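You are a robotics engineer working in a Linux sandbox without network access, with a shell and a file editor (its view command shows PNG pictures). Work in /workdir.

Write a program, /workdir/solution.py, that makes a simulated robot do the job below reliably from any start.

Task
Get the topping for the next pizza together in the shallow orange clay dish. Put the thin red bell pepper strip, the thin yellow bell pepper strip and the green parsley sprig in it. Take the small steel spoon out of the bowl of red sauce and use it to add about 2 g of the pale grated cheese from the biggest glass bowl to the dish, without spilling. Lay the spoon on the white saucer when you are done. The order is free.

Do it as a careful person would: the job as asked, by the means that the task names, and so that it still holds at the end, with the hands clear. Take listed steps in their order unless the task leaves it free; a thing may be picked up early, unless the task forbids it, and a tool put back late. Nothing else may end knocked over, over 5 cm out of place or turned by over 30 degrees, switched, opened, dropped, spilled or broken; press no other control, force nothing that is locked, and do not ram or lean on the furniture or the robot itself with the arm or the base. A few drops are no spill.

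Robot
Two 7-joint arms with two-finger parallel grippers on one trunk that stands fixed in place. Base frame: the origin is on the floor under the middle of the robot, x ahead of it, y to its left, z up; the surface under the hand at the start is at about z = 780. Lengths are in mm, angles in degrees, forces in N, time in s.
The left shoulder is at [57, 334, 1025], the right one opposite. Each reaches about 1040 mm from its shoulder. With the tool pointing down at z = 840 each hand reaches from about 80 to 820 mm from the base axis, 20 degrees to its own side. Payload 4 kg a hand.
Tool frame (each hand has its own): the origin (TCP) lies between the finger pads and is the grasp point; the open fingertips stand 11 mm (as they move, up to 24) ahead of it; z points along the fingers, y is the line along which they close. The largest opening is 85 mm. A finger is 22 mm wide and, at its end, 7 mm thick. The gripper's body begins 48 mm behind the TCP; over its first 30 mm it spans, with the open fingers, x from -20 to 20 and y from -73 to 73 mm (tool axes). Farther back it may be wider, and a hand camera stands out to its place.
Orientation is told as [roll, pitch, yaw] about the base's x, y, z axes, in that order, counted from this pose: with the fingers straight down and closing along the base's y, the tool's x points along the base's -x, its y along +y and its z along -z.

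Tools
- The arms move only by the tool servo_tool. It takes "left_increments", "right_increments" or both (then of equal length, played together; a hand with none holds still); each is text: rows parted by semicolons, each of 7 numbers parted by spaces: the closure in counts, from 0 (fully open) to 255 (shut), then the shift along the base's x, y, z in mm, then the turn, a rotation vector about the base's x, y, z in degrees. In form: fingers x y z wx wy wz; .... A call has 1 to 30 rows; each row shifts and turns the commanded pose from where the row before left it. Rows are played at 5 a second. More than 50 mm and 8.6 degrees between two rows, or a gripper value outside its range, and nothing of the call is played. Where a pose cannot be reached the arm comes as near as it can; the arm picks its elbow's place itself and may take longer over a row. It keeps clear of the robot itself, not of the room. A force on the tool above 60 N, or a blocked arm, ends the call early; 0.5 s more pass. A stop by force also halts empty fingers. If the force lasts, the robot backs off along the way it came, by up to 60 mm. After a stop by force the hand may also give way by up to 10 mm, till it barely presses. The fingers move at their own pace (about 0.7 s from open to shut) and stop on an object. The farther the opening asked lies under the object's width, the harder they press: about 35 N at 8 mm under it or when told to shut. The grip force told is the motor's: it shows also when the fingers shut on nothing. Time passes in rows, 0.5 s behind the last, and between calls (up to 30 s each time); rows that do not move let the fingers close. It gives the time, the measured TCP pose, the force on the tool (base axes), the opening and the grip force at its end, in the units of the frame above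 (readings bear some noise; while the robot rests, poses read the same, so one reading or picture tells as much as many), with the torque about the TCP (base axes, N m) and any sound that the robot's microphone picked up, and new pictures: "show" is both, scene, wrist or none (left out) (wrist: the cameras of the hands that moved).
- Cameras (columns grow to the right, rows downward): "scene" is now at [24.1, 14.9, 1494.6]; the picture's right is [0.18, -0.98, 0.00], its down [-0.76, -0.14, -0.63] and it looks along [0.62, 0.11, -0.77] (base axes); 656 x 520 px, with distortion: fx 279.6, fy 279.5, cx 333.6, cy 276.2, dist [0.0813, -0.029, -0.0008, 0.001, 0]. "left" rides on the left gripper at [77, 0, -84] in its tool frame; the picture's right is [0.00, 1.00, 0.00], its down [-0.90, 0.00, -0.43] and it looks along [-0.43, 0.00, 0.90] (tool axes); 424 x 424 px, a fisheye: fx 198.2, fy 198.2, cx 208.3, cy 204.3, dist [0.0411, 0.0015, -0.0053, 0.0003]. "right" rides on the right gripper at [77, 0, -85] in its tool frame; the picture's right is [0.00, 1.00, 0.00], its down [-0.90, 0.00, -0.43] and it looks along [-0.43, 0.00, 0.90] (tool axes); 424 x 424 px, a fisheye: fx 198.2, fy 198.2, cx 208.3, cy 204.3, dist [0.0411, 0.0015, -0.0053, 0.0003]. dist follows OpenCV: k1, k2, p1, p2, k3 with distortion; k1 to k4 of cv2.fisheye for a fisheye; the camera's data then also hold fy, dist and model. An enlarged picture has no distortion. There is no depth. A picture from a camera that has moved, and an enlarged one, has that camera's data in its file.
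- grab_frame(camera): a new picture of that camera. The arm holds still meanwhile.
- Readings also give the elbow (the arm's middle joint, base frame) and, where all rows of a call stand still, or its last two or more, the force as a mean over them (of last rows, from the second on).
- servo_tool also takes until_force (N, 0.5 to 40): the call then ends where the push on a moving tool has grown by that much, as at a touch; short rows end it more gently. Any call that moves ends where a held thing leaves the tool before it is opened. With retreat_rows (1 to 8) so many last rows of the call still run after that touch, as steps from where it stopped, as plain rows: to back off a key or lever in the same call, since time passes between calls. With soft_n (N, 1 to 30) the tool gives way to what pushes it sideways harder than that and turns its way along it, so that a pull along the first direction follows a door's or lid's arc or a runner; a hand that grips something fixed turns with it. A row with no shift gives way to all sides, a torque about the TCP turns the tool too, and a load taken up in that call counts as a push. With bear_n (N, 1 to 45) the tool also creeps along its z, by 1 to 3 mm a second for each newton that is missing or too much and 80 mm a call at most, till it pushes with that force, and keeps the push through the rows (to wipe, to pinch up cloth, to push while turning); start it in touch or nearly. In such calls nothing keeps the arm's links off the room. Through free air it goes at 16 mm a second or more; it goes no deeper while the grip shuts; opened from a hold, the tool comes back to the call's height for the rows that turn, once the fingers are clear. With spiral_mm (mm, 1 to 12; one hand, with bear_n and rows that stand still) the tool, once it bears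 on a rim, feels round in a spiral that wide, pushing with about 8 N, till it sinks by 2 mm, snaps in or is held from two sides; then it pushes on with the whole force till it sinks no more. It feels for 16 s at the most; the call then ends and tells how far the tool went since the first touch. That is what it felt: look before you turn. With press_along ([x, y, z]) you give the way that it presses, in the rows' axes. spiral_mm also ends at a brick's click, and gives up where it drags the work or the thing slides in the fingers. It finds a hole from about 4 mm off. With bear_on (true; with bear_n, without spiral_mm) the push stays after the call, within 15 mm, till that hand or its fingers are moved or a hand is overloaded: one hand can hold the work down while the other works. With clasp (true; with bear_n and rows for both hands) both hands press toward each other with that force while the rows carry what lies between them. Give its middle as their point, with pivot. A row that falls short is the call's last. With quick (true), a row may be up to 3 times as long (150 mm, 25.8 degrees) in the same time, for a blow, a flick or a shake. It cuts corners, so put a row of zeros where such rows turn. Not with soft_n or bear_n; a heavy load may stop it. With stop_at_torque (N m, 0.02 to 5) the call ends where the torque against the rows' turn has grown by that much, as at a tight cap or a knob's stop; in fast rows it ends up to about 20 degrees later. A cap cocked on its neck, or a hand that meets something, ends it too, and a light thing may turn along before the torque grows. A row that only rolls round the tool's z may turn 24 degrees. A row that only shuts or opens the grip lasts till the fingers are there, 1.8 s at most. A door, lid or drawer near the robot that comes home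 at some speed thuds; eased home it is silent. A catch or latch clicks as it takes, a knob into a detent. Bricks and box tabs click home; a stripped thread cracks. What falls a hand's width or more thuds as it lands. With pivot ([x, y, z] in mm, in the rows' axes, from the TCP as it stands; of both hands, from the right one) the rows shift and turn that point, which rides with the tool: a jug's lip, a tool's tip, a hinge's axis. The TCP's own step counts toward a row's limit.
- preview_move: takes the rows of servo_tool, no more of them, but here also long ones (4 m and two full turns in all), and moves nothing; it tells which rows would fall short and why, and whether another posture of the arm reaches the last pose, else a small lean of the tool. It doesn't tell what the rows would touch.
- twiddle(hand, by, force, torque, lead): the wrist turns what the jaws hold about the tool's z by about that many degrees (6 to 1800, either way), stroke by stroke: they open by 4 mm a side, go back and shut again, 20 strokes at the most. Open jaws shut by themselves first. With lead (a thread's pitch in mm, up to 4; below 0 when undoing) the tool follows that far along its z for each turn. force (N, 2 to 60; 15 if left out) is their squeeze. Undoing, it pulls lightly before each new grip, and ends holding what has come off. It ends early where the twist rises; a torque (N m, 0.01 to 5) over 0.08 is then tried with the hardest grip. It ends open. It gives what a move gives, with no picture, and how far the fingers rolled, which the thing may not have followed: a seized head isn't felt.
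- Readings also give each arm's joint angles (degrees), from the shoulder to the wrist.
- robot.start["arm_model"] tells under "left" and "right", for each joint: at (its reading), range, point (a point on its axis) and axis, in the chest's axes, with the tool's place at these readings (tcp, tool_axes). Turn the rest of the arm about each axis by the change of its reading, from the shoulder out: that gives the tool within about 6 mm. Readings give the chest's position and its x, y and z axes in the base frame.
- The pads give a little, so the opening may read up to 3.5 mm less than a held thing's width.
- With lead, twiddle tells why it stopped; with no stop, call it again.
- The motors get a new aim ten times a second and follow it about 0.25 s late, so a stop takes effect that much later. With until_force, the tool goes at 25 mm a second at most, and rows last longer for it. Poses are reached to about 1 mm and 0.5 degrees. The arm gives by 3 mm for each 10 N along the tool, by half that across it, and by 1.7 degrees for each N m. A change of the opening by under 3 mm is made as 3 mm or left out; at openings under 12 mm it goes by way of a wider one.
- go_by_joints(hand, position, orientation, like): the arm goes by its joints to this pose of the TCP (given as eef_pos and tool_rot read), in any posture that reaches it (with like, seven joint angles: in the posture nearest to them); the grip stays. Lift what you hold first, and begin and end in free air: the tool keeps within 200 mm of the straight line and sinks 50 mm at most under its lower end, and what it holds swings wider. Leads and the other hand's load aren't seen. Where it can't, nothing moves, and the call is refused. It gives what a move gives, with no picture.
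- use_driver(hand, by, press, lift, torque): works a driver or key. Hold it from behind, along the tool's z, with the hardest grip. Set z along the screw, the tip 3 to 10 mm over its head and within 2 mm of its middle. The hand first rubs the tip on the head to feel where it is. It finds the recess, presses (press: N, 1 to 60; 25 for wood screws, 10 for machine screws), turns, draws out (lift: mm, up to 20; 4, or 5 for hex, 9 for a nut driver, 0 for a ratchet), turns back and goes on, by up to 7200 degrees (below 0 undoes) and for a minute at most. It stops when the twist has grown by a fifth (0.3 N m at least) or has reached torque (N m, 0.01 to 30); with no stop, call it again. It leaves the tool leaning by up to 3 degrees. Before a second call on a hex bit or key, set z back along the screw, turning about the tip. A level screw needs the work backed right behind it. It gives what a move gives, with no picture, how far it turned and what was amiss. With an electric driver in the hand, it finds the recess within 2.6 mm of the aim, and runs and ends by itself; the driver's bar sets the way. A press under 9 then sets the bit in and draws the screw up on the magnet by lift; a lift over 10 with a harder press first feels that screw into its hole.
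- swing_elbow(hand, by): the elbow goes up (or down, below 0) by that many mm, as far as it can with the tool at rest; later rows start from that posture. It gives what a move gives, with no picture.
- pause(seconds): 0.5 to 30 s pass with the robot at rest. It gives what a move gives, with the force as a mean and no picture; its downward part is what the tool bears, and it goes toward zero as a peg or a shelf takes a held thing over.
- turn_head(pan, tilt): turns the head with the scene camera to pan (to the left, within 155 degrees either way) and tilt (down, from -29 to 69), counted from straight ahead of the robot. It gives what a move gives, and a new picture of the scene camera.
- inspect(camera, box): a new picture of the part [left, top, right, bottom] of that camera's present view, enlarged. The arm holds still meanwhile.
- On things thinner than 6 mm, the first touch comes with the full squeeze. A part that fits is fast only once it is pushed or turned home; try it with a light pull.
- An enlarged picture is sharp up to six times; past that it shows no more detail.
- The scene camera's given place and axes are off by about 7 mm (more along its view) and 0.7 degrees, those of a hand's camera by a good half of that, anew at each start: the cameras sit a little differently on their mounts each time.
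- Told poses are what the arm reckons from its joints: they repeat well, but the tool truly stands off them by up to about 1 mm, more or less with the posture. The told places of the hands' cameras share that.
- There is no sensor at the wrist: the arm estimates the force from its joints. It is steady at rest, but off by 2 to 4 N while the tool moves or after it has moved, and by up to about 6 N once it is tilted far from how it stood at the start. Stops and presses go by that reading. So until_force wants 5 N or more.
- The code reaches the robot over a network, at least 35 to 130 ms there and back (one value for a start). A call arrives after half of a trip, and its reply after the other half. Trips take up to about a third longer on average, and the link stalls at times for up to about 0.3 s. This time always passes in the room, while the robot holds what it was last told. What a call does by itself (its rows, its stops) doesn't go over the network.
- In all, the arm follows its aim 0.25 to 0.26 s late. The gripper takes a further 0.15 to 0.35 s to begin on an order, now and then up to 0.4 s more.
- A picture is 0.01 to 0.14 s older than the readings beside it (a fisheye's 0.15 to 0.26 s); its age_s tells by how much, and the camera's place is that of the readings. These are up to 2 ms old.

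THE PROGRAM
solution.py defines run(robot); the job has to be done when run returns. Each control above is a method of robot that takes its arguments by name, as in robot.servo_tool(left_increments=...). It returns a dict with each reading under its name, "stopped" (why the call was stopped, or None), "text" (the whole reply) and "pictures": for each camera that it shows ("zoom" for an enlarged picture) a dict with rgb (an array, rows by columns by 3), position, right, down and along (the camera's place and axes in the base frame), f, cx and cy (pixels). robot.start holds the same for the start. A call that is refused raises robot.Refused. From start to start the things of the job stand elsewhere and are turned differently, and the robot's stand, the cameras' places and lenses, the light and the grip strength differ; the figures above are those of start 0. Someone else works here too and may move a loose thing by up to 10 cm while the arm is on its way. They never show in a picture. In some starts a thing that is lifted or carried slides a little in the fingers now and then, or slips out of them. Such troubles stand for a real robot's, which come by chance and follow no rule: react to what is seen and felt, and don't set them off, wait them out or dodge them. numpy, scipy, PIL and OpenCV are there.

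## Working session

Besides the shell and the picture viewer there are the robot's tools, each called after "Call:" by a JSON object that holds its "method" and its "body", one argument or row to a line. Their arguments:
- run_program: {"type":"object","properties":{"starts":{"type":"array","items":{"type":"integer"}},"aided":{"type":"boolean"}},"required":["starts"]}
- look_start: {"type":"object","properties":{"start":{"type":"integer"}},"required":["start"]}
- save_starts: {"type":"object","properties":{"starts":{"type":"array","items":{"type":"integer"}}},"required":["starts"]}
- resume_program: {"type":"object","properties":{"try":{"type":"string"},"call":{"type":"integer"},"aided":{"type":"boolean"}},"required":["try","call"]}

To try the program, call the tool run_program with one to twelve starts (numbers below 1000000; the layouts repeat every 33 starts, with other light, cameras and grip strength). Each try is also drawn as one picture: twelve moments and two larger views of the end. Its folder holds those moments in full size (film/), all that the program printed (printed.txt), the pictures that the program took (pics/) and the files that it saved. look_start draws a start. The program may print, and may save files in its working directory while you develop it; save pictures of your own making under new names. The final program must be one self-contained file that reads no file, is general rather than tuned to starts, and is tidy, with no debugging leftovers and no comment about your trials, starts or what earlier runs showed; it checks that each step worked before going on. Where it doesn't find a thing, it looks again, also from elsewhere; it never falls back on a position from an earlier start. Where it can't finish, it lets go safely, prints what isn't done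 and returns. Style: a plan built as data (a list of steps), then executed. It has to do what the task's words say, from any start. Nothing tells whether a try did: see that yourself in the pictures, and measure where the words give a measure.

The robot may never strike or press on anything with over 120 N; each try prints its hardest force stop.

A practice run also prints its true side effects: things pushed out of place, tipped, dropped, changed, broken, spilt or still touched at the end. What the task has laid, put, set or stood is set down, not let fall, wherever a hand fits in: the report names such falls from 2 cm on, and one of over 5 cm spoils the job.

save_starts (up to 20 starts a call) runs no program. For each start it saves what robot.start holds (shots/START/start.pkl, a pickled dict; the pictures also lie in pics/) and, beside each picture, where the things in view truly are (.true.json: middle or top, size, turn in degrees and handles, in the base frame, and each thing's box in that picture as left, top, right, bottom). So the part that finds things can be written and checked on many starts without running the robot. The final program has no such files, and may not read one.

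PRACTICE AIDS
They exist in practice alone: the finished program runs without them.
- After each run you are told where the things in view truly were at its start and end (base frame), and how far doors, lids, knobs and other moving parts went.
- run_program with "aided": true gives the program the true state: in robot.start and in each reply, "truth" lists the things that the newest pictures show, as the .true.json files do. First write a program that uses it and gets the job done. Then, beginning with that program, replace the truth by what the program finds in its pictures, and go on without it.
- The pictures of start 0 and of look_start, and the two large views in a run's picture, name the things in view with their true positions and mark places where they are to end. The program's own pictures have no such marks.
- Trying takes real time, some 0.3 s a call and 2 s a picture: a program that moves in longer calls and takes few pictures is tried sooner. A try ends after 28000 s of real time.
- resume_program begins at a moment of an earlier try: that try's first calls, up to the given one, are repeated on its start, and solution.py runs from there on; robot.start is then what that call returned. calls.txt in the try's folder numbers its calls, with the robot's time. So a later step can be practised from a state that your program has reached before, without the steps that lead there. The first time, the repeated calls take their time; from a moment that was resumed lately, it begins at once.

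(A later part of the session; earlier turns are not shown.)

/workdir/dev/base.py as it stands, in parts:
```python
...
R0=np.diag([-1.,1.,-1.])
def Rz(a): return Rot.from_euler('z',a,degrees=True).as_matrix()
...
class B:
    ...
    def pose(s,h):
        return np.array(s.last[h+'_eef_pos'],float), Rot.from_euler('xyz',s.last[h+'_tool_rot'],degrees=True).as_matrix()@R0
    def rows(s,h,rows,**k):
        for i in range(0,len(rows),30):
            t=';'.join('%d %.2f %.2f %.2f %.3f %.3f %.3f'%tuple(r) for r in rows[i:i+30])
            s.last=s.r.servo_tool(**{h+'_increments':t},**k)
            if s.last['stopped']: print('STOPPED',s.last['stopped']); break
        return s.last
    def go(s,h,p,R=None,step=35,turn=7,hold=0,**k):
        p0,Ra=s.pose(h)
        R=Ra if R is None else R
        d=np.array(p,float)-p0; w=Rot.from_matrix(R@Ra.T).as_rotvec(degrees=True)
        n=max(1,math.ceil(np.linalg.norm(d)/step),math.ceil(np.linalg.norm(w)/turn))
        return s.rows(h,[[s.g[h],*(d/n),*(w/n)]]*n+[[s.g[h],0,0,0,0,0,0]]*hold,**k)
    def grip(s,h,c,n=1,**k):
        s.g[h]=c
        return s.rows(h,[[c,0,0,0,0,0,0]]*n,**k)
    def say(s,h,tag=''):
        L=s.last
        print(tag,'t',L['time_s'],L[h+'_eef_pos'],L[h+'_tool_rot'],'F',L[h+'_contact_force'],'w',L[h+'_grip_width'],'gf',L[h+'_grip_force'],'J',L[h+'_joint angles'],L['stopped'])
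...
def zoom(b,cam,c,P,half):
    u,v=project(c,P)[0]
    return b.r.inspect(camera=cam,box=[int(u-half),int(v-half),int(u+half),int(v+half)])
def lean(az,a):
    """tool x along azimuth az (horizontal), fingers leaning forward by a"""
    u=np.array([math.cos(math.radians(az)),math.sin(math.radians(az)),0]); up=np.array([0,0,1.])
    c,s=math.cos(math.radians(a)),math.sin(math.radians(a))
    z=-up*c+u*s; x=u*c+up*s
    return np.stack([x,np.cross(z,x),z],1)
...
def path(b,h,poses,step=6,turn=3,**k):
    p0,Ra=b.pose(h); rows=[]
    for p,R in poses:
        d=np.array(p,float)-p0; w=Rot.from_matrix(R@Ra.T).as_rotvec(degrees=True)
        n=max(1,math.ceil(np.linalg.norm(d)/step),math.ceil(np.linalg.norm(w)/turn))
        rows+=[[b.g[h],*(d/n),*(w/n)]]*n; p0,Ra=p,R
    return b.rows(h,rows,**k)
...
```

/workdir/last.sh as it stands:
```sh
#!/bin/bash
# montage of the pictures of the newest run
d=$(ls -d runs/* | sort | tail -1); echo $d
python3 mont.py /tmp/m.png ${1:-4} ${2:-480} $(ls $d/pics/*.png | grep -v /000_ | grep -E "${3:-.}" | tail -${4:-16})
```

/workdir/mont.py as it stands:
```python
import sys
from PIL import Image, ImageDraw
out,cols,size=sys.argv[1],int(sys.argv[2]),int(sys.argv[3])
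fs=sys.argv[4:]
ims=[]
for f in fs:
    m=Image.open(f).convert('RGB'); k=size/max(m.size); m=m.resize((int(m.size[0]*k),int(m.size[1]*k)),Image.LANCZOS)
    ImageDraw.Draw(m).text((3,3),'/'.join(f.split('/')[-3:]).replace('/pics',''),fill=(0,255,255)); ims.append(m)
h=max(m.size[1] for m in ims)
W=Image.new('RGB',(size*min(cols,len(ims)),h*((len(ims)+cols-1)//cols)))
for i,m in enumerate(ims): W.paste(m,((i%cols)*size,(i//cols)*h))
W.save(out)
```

Call:
{"method": "resume_program", "body": {
  "try": "011_start0",
  "call": 20
}}

```text
start 0: the program ran to its end; ended at 64 s after 6 calls; force stops 0; side effects: cheese bowl tipped; spilled 14 ml or g; cheese bowl was pushed out of place; clay dish was pushed out of place; cheese bowl is still touched; clay dish is still touched; picture: runs/012_start0/film.png
truly, at the start (base frame, mm): bell pepper strip middle [384.0, 206.0, 782.0], turned -28.0 degrees; clay dish middle [590.0, -140.0, 793.0], turned -90.0 degrees; bell pepper strip middle [486.0, -59.0, 782.0], turned 100.0 degrees; parsley sprig middle [398.0, -5.0, 784.0], turned -61.0 degrees; small spoon middle [518.0, -324.0, 806.0], turned 126.0 degrees; grated cheese bowl middle [511.0, 73.0, 807.0], turned -55.0 degrees; saucer top [506.0, 334.0, 784.0], turned 150.0 degrees; pizza sauce bowl middle [530.0, -340.0, 799.0], turned 90.0 degrees; diced tomato bowl middle [721.0, -228.0, 799.0], turned -90.0 degrees; sweetcorn bowl middle [705.0, -306.0, 799.0], turned -90.0 degrees; saucer middle [506.0, 334.0, 788.0], turned 150.0 degrees; olive bowl middle [828.0, -255.0, 803.0], turned -90.0 degrees; pizza seasoning bowl middle [830.0, -85.0, 795.0], turned -90.0 degrees; chilli flake bowl middle [773.0, 18.0, 795.0], turned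 -90.0 degrees; bread slice middle [776.0, -476.0, 813.0]
truly, at the end (base frame, mm): clay dish middle [590.0, -137.0, 831.0], turned -88.0 degrees; bell pepper strip middle [486.0, -59.0, 782.0], turned 100.0 degrees; parsley sprig middle [398.0, -5.0, 784.0], turned -61.0 degrees; grated cheese bowl middle [507.0, 9.0, 904.0], turned -143.0 degrees; saucer top [506.0, 334.0, 784.0], turned 150.0 degrees; pizza sauce bowl middle [530.0, -340.0, 799.0], turned 90.0 degrees; diced tomato bowl middle [721.0, -228.0, 799.0], turned -90.0 degrees; sweetcorn bowl middle [705.0, -306.0, 799.0], turned -90.0 degrees; olive bowl middle [828.0, -255.0, 803.0], turned -90.0 degrees; chilli flake bowl middle [773.0, 18.0, 795.0], turned -90.0 degrees; pizza seasoning bowl middle [830.0, -85.0, 795.0], turned -90.0 degrees; saucer middle [506.0, 334.0, 788.0], turned 150.0 degrees; oregano bowl middle [835.0, -23.0, 795.0], turned -90.0 degrees; serving board middle [814.0, -444.0, 788.0], turned -61.0 degrees; bread slice middle [776.0, -476.0, 813.0]; bread slice middle [794.0, -458.0, 800.0]
 t 53.5 [465.7, 83.7, 947.5] [54.7, 0.0, -129.2] F [1.9, -1.1, -2.7] w 4.8 gf 32.9 J [-1.9, 21.1, -29.8, 143.2, 7.7, -34.9, -80.4] None
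59 t 55.5 [560.7, 86.6, 951.4] [59.3, 0.0, -129.0] F [1.0, -0.4, -1.9] w 4.8 gf 32.6 J [-7.4, 30.0, -28.7, 131.1, 18.4, -34.1, -82.4] None
63 t 57.7 [656.0, 91.0, 955.1] [63.1, 0.0, -129.2] F [0.9, -0.8, -2.1] w 4.8 gf 33.3 J [-12.9, 39.3, -32.0, 116.3, 27.1, -28.9, -84.1] None
67 t 59.5 [650.6, 14.3, 958.4] [67.2, 0.0, -128.6] F [1.1, 0.5, -0.6] w 4.8 gf 33.3 J [2.5, 40.4, -25.5, 116.0, 13.2, -37.7, -79.2] None
71 t 61.8 [543.8, 20.1, 961.0] [70.6, -0.1, -129.1] F [1.6, 0.1, -2.1] w 4.8 gf 33.3 J [6.3, 37.4, -26.3, 135.9, 6.1, -58.7, -74.7] None
75 t 63.8 [491.4, 22.5, 961.6] [73.1, 0.1, -129.2] F [2.5, -1.5, -2.5] w 4.8 gf 33.2 J [-5.5, 50.7, -52.6, 145.0, -6.6, -75.3, -50.4] None
```

```bash
cd /workdir; ./last.sh 4 480 . 10; cat $(ls -d runs/* | tail -1)/calls.txt | tail -8 | tr '\n' ';'
```

```text
runs/012_start0
19 45.4 s servo_tool;20 48.7 s servo_tool;21 53.5 s servo_tool;22 55.5 s servo_tool;23 57.7 s servo_tool;24 59.5 s servo_tool;25 61.8 s servo_tool;26 63.8 s servo_tool;
```

View /tmp/m.png

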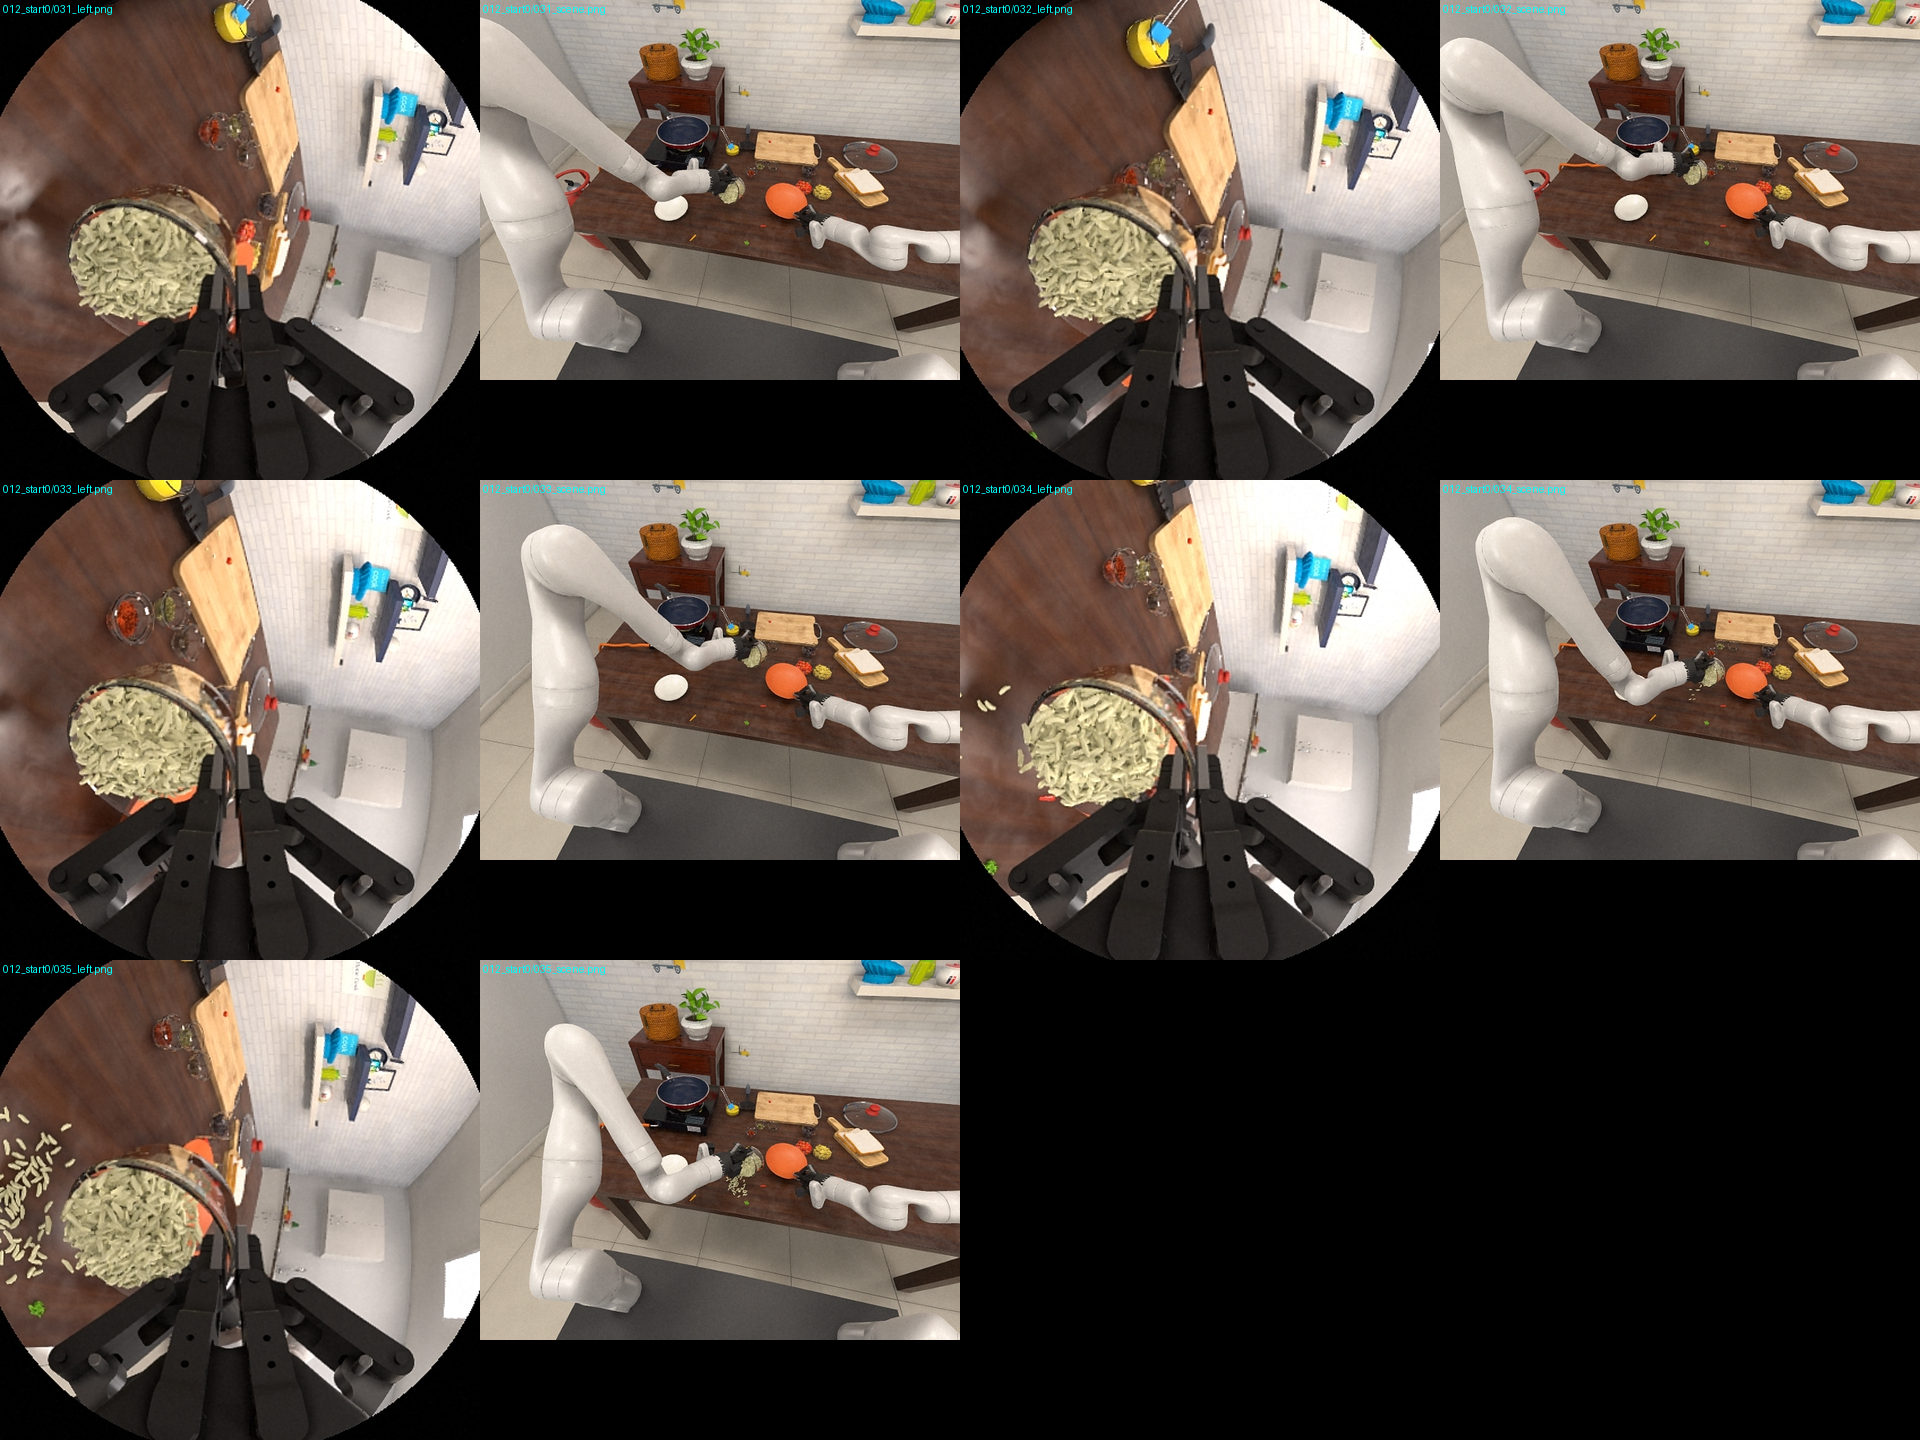

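```bash
cd /workdir; cat > dev/e10.py <<'E'
def run(robot):
    b=B(robot); b.g={'left':255,'right':255}
    Rb=Rz(231)@R0
    p,R=b.pose('left')
    path(b,'left',[(p+[30,0,10],Rb)],step=20,turn=5)
    b.go('left',[600,250,1000],Rb,step=20)
    r=b.go('left',[500,480,1000],Rb,step=20,show='scene')
    c=r['pictures']['scene']
    zoom(b,'scene',c,[480,40,780],70)
    for P in ([440,40,780],[520,40,780]): zoom(b,'scene',c,P,38)
E
cat dev/base.py dev/e10.py > solution.py
```

```text
(no output)
```

Call:
{"method": "resume_program", "body": {
  "try": "012_start0",
  "call": 26
}}

```text
start 0: the program ran to its end; ended at 75 s after 6 calls; force stops 0; side effects: spilled 11 ml or g; cheese bowl was pushed out of place; clay dish was pushed out of place; cheese bowl is still touched; clay dish is still touched; something was spilt; picture: runs/013_start0/film.png
truly, at the start (base frame, mm): bell pepper strip middle [384.0, 206.0, 782.0], turned -28.0 degrees; clay dish middle [590.0, -140.0, 793.0], turned -90.0 degrees; bell pepper strip middle [486.0, -59.0, 782.0], turned 100.0 degrees; parsley sprig middle [398.0, -5.0, 784.0], turned -61.0 degrees; small spoon middle [518.0, -324.0, 806.0], turned 126.0 degrees; grated cheese bowl middle [511.0, 73.0, 807.0], turned -55.0 degrees; saucer top [506.0, 334.0, 784.0], turned 150.0 degrees; pizza sauce bowl middle [530.0, -340.0, 799.0], turned 90.0 degrees; diced tomato bowl middle [721.0, -228.0, 799.0], turned -90.0 degrees; sweetcorn bowl middle [705.0, -306.0, 799.0], turned -90.0 degrees; saucer middle [506.0, 334.0, 788.0], turned 150.0 degrees; olive bowl middle [828.0, -255.0, 803.0], turned -90.0 degrees; pizza seasoning bowl middle [830.0, -85.0, 795.0], turned -90.0 degrees; chilli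 flake bowl middle [773.0, 18.0, 795.0], turned -90.0 degrees; bread slice middle [776.0, -476.0, 813.0]
truly, at the end (base frame, mm): clay dish middle [590.0, -137.0, 831.0], turned -88.0 degrees; bell pepper strip middle [486.0, -59.0, 782.0], turned 100.0 degrees; parsley sprig middle [398.0, -5.0, 784.0], turned -61.0 degrees; grated cheese bowl middle [462.0, 512.0, 965.0], turned 177.0 degrees; saucer top [506.0, 334.0, 784.0], turned 150.0 degrees; pizza sauce bowl middle [530.0, -340.0, 799.0], turned 90.0 degrees; diced tomato bowl middle [721.0, -228.0, 799.0], turned -90.0 degrees; sweetcorn bowl middle [705.0, -306.0, 799.0], turned -90.0 degrees; saucer middle [506.0, 334.0, 788.0], turned 150.0 degrees; olive bowl middle [828.0, -255.0, 803.0], turned -90.0 degrees; chilli flake bowl middle [773.0, 18.0, 795.0], turned -90.0 degrees; pizza seasoning bowl middle [830.0, -85.0, 795.0], turned -90.0 degrees; oregano bowl middle [835.0, -23.0, 795.0], turned -90.0 degrees; serving board middle [814.0, -444.0, 788.0], turned -61.0 degrees; bread slice middle [776.0, -476.0, 813.0]; bread slice middle [794.0, -458.0, 800.0]
```

```bash
cd /workdir; ./last.sh 2 980 . 4; ls runs/013*/pics
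```

```text
runs/013_start0
038_left.json
038_left.png
038_scene.json
038_scene.png
042_scene.json
042_scene.png
043_zoom.json
043_zoom.png
044_zoom.json
044_zoom.png
045_zoom.json
045_zoom.png
```

View /tmp/m.png

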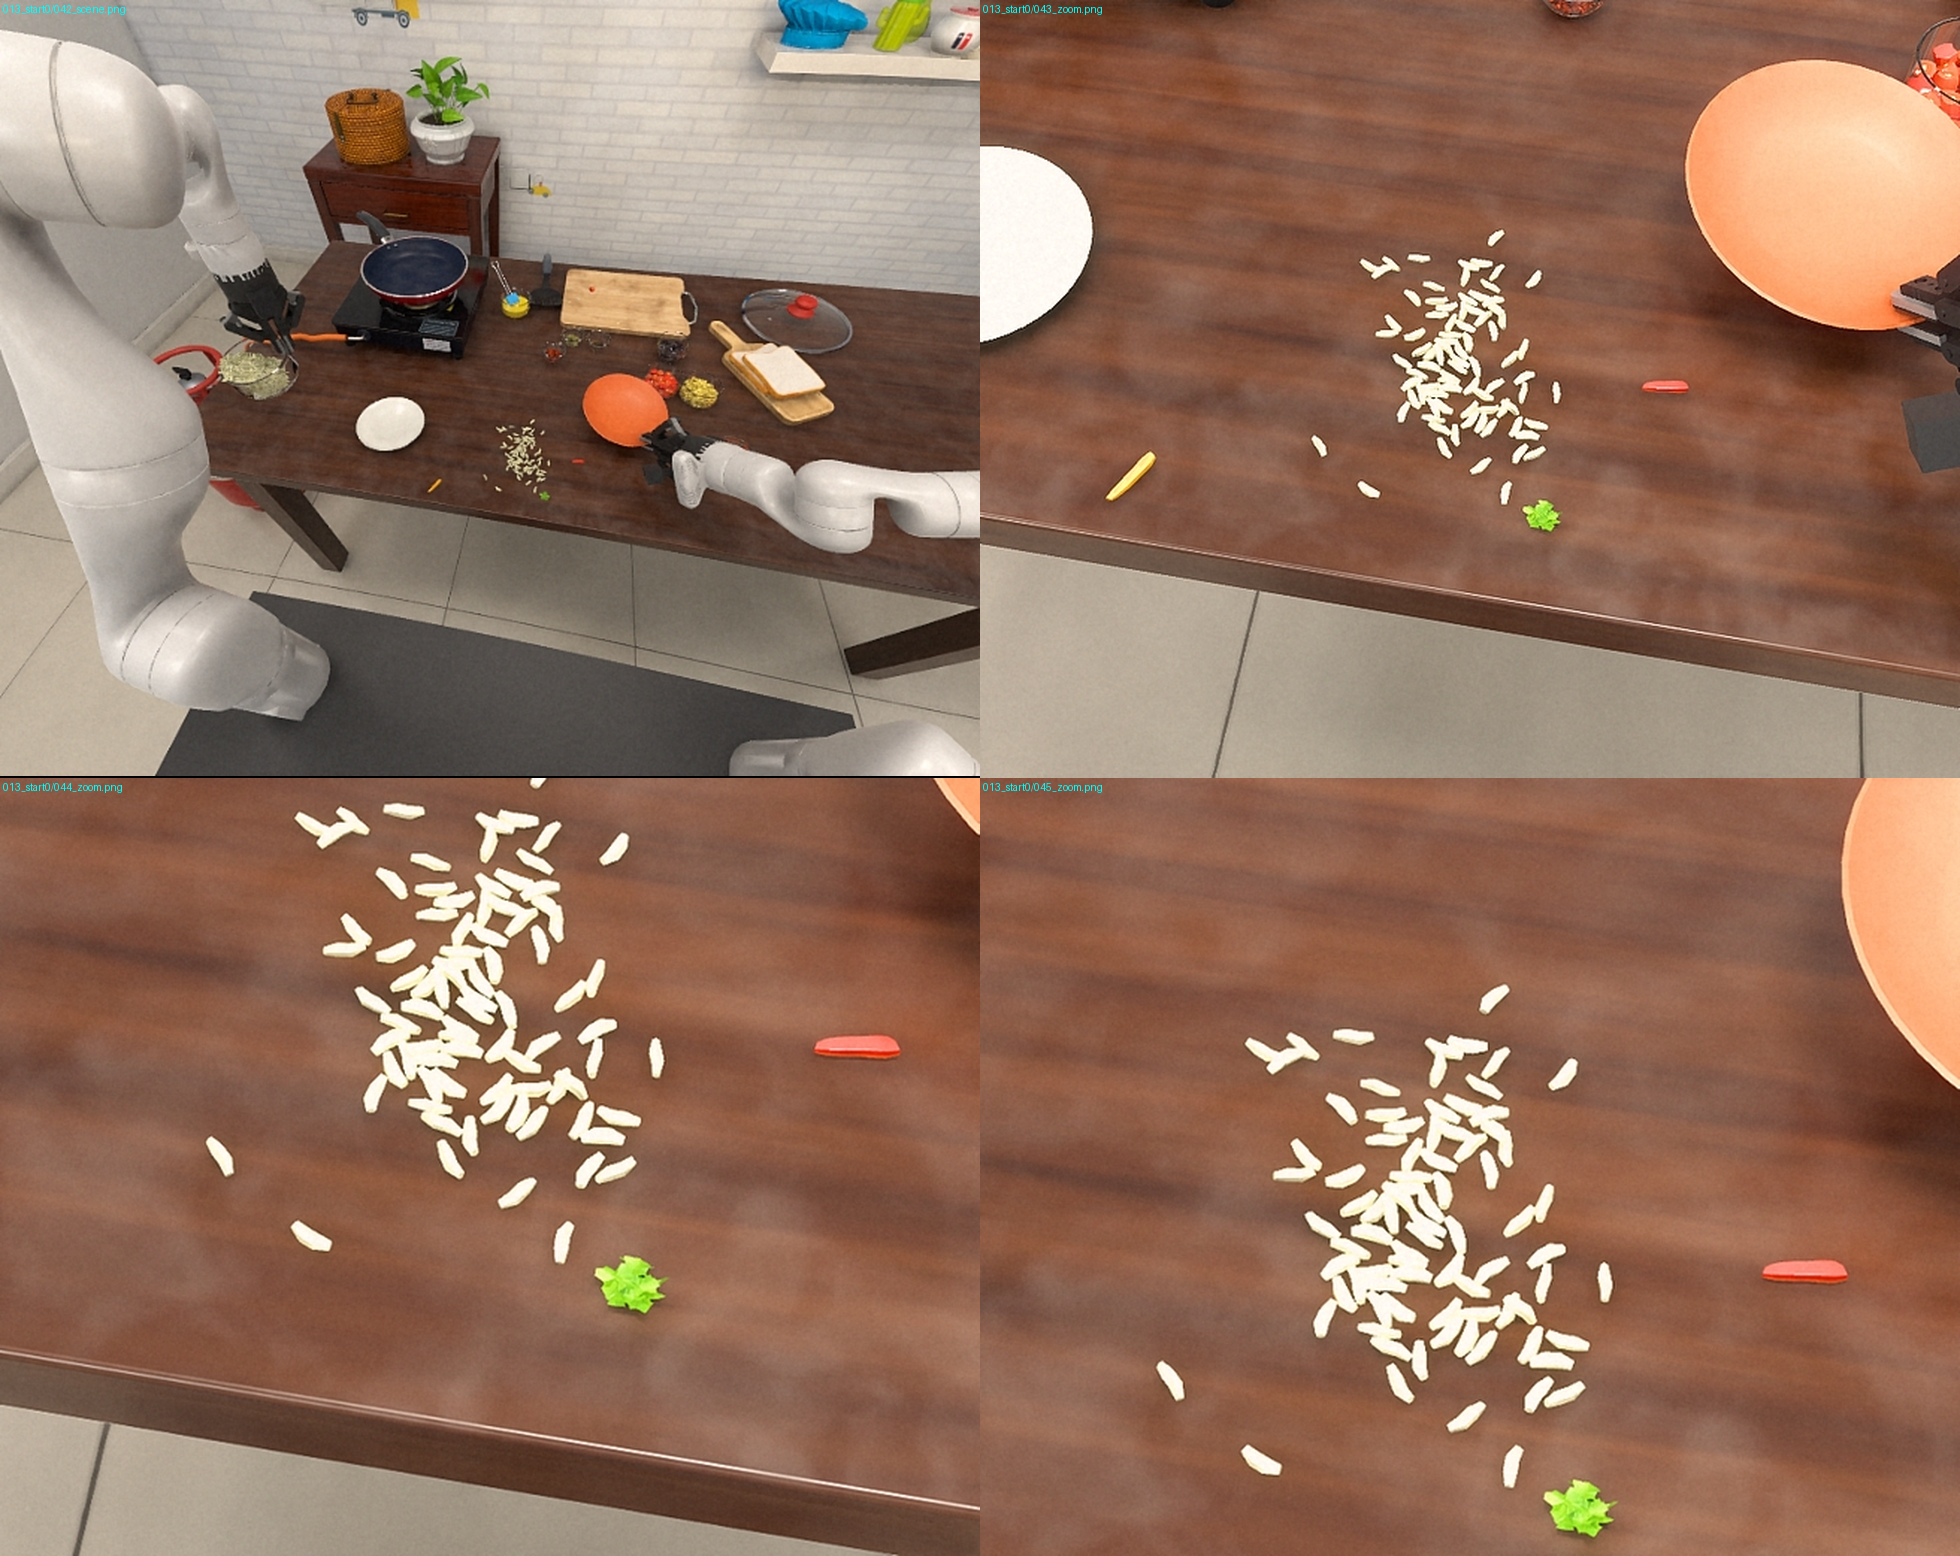

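```bash
cd /workdir; python3 - <<'E'
import cv2,numpy as np
im=cv2.imread('runs/013_start0/pics/045_zoom.png')
m=(im[...,1]>175)&(im[...,0]>150)
n,l,st,c=cv2.connectedComponentsWithStats(m.astype(np.uint8))
a=np.sort(st[1:,4]); print(a,a.sum())
cv2.imwrite('/tmp/m.png',cv2.resize(im[125:490,100:440],None,fx=5,fy=5,interpolation=cv2.INTER_CUBIC))
E
```

```text
[   1    1    1    1    1    1    1    1    1    1    1    1    1    1
    1    1    1    1    1    2    2    2    2    2    2    3    3    3
    5    7   11   12   14   14   22  170  173  178  180  183  198  201
  204  212  230  231  234  234  237  239  240  243  277  381  400  412
  489  542  568  619  676 1481 1509 8287] 19353
```

View /tmp/m.png

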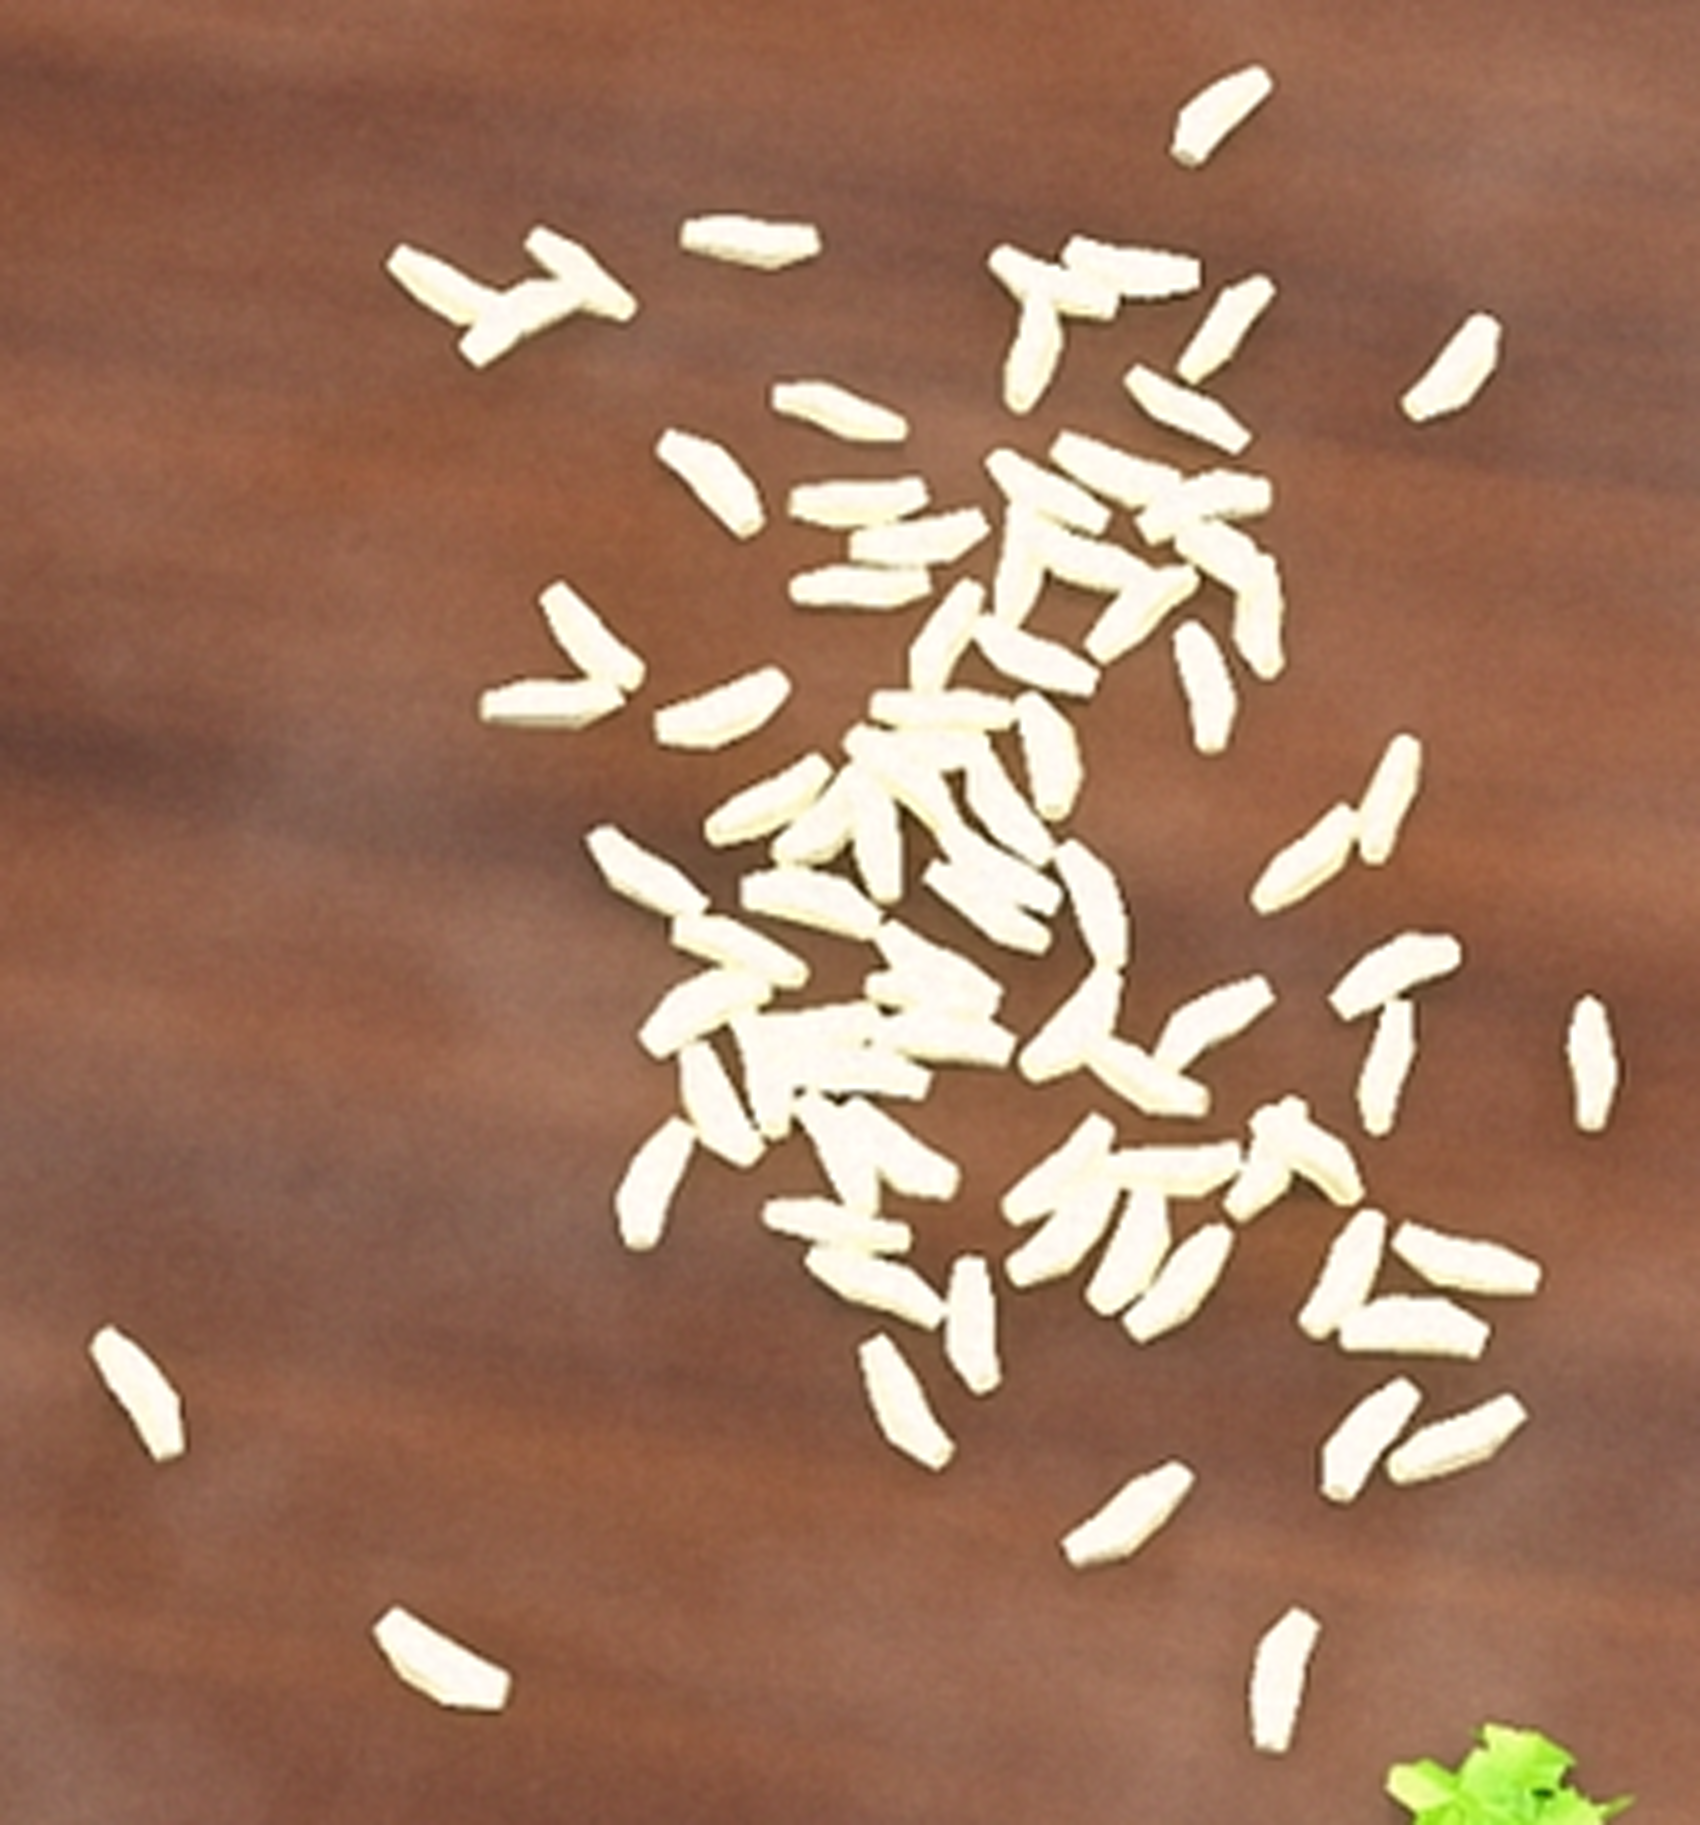

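```bash
cd /workdir; cat > dev/e11.py <<'E'
def run(robot):
    b=B(robot); b.g={'left':255,'right':255}
    s=lean(141,0)[:,0]; ax=np.cross([0,0,1],s); Rb=Rz(231)@R0
    lip=np.array([0,-106,2.])
    def pose(x,y,z,t):
        R=Rot.from_rotvec(ax*t,degrees=True).as_matrix()@Rb
        return np.array([x,y,z])-R@lip,R
    path(b,'left',[pose(620,150,900,70)],step=20,turn=5); b.say('left')
    path(b,'left',[pose(660,100,930,85),pose(600,60,950,100),pose(620,100,980,125)],step=10,turn=2,show='both'); b.say('left')
    r=path(b,'left',[pose(600,200,1000,60),pose(450,400,1000,10)],step=25,turn=7,show='both'); b.say('left')
    zoom(b,'scene',r['pictures']['scene'],[570,80,780],70)
E
cat dev/base.py dev/e11.py > solution.py
```

```text
(no output)
```

Call:
{"method": "resume_program", "body": {
  "try": "012_start0",
  "call": 26
}}

```text
start 0: the program ran to its end; ended at 78 s after 4 calls; force stops 0; side effects: spilled 115 ml or g; cheese bowl was pushed out of place; clay dish was pushed out of place; cheese bowl is still touched; clay dish is still touched; something was spilt; picture: runs/014_start0/film.png
truly, at the start (base frame, mm): bell pepper strip middle [384.0, 206.0, 782.0], turned -28.0 degrees; clay dish middle [590.0, -140.0, 793.0], turned -90.0 degrees; bell pepper strip middle [486.0, -59.0, 782.0], turned 100.0 degrees; parsley sprig middle [398.0, -5.0, 784.0], turned -61.0 degrees; small spoon middle [518.0, -324.0, 806.0], turned 126.0 degrees; grated cheese bowl middle [511.0, 73.0, 807.0], turned -55.0 degrees; saucer top [506.0, 334.0, 784.0], turned 150.0 degrees; pizza sauce bowl middle [530.0, -340.0, 799.0], turned 90.0 degrees; diced tomato bowl middle [721.0, -228.0, 799.0], turned -90.0 degrees; sweetcorn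 bowl middle [705.0, -306.0, 799.0], turned -90.0 degrees; saucer middle [506.0, 334.0, 788.0], turned 150.0 degrees; olive bowl middle [828.0, -255.0, 803.0], turned -90.0 degrees; pizza seasoning bowl middle [830.0, -85.0, 795.0], turned -90.0 degrees; chilli flake bowl middle [773.0, 18.0, 795.0], turned -90.0 degrees; bread slice middle [776.0, -476.0, 813.0]
truly, at the end (base frame, mm): bell pepper strip middle [384.0, 206.0, 782.0], turned -28.0 degrees; clay dish middle [590.0, -137.0, 832.0], turned -88.0 degrees; bell pepper strip middle [486.0, -59.0, 782.0], turned 100.0 degrees; parsley sprig middle [398.0, -5.0, 784.0], turned -61.0 degrees; grated cheese bowl middle [498.0, 360.0, 975.0], turned 179.0 degrees; saucer top [506.0, 334.0, 784.0], turned 150.0 degrees; pizza sauce bowl middle [530.0, -340.0, 799.0], turned 90.0 degrees; diced tomato bowl middle [721.0, -228.0, 799.0], turned -90.0 degrees; sweetcorn bowl middle [705.0, -306.0, 799.0], turned -90.0 degrees; saucer middle [506.0, 334.0, 788.0], turned 150.0 degrees; olive bowl middle [828.0, -255.0, 803.0], turned -90.0 degrees; chilli flake bowl middle [773.0, 18.0, 795.0], turned -90.0 degrees; pizza seasoning bowl middle [830.0, -85.0, 795.0], turned -90.0 degrees; pan support middle [853.0, 366.0, 883.0], turned -90.0 degrees; oregano bowl middle [835.0, -23.0, 795.0], turned -90.0 degrees; frying pan middle [914.0, 426.0, 929.0], turned 46.0 degrees
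 t 66.4 [645.6, 128.1, 1000.7] [70.1, -0.1, -129.2] F [0.9, -1.5, -2.3] w 4.8 gf 33.1 J [-36.3, 47.8, -59.1, 120.4, 14.3, -27.9, -56.5] None
 t 73.0 [571.8, 139.4, 1065.4] [124.8, -0.1, -128.9] F [2.5, -2.8, 0.9] w 4.8 gf 32.7 J [-32.7, 86.6, -51.1, 125.4, 67.1, -87.6, -44.1] None
 t 78.3 [531.0, 333.4, 1019.2] [10.5, 0.3, -128.9] F [0.4, -1.5, -1.2] w 4.8 gf 32.5 J [-47.2, 33.6, -69.4, 89.3, 29.5, 69.1, -75.5] None
```

```bash
cd /workdir; ./last.sh 3 650 . 3
```

```text
runs/014_start0
```

View /tmp/m.png

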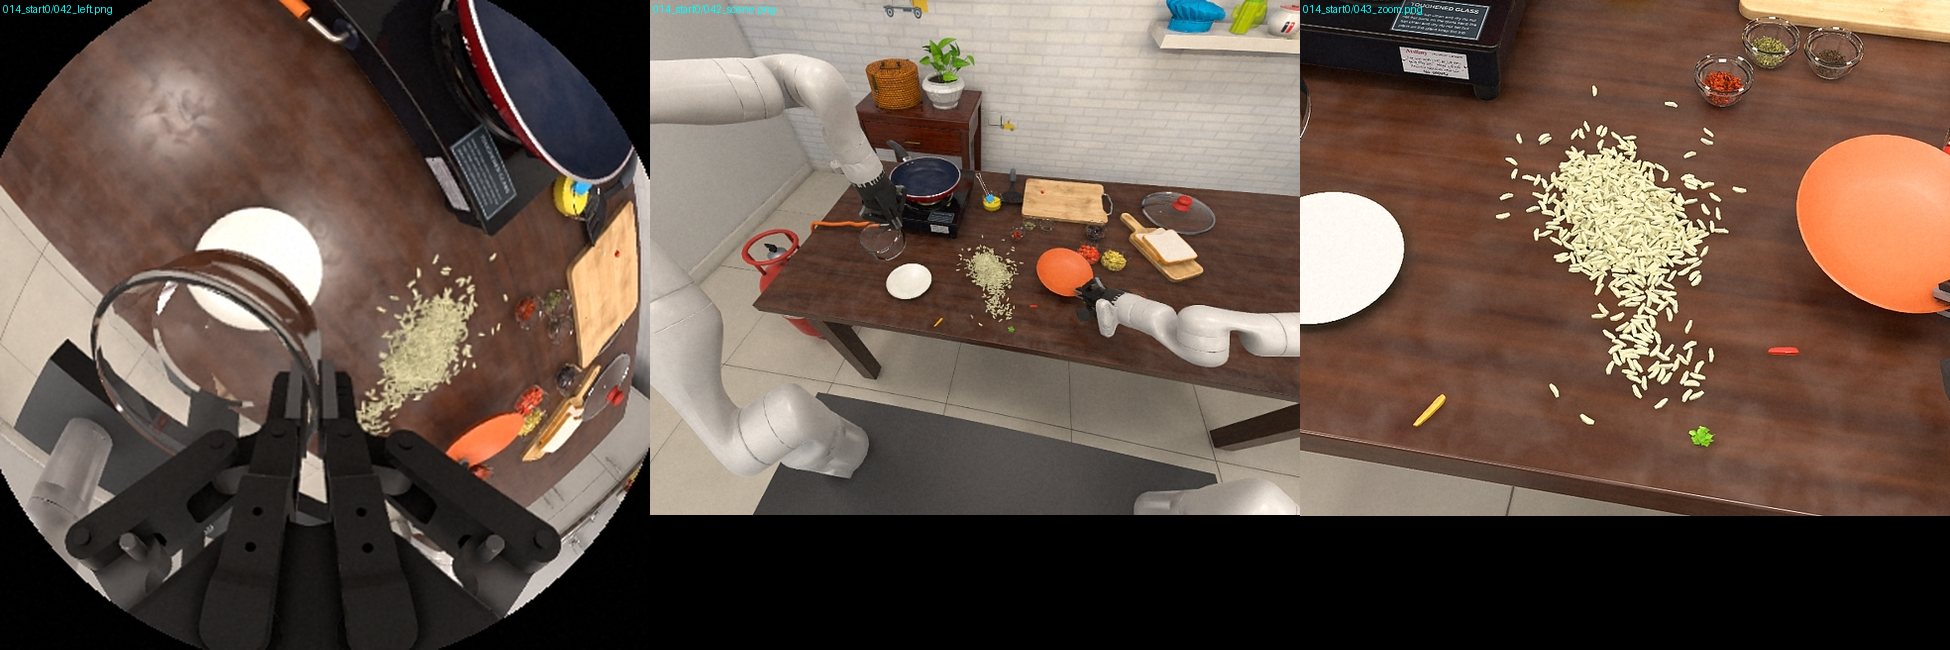

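```bash
cd /workdir
cat > dev/e12.py <<'E'
def cnt(w): return int(round(255*(1-w/85)))
def run(robot):
    b=B(robot)
    b.go('left',[380,480,1050],R0)
    jobs=[('right',[486,-59],-80,18,4.0,[570,-165]),('right',[398,-5],-30,32,13,[620,-140]),('left',[384,206],-28,18,0,[575,-110])]
    for h,P,yaw,wo,wc,Q in jobs:
        if h=='left': b.go('right',[420,-480,1000],R0)
        b.g[h]=cnt(wo); R=Rz(yaw)@R0
        b.go(h,[*P,900],R); r=b.go(h,[*P,835],R,show='wrist'); b.say(h,'hover')
        zoom(b,h,r['pictures'][h],[*P,783],50)
        b.go(h,[*P,812],R,step=12); b.say(h)
        b.go(h,[*P,798],R,step=1.5,until_force=6); b.say(h,'touch')
        b.rows(h,[[b.g[h],0,0,2.0,0,0,0]]); b.say(h,'back')
        r=b.grip(h,cnt(wc)); b.say(h,'grip'); 
        r=b.grip(h,cnt(wc),3); b.say(h,'grip'); robot.inspect(camera=h,box=[168,210,248,290])
        r=b.go(h,[*P,845],R,step=10); b.say(h,'lift'); robot.inspect(camera=h,box=[168,210,248,290])
        if h=='left': b.go(h,[400,-40,845],R,step=20)
        b.go(h,[*Q,845],R,step=20); b.say(h,'over')
        b.go(h,[*Q,818],R,step=10)
        r=b.go(h,[*Q,800],R,step=1.5,until_force=6,show='wrist'); b.say(h,'touch')
        b.rows(h,[[b.g[h],0,0,2.0,0,0,0]]); b.say(h,'back')
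        b.grip(h,cnt(wo)); r=b.go(h,[*Q,880],R,step=15,show='wrist'); b.say(h,'up')
        print([(t['name'],t['centre']) for t in r['truth'] if 'strip' in t['name'] or 'parsley' in t['name']])
    zoom(b,h,r['pictures'][h],[590,-140,783],70)
E
cat dev/base.py dev/e12.py > solution.py
```

```text
(no output)
```

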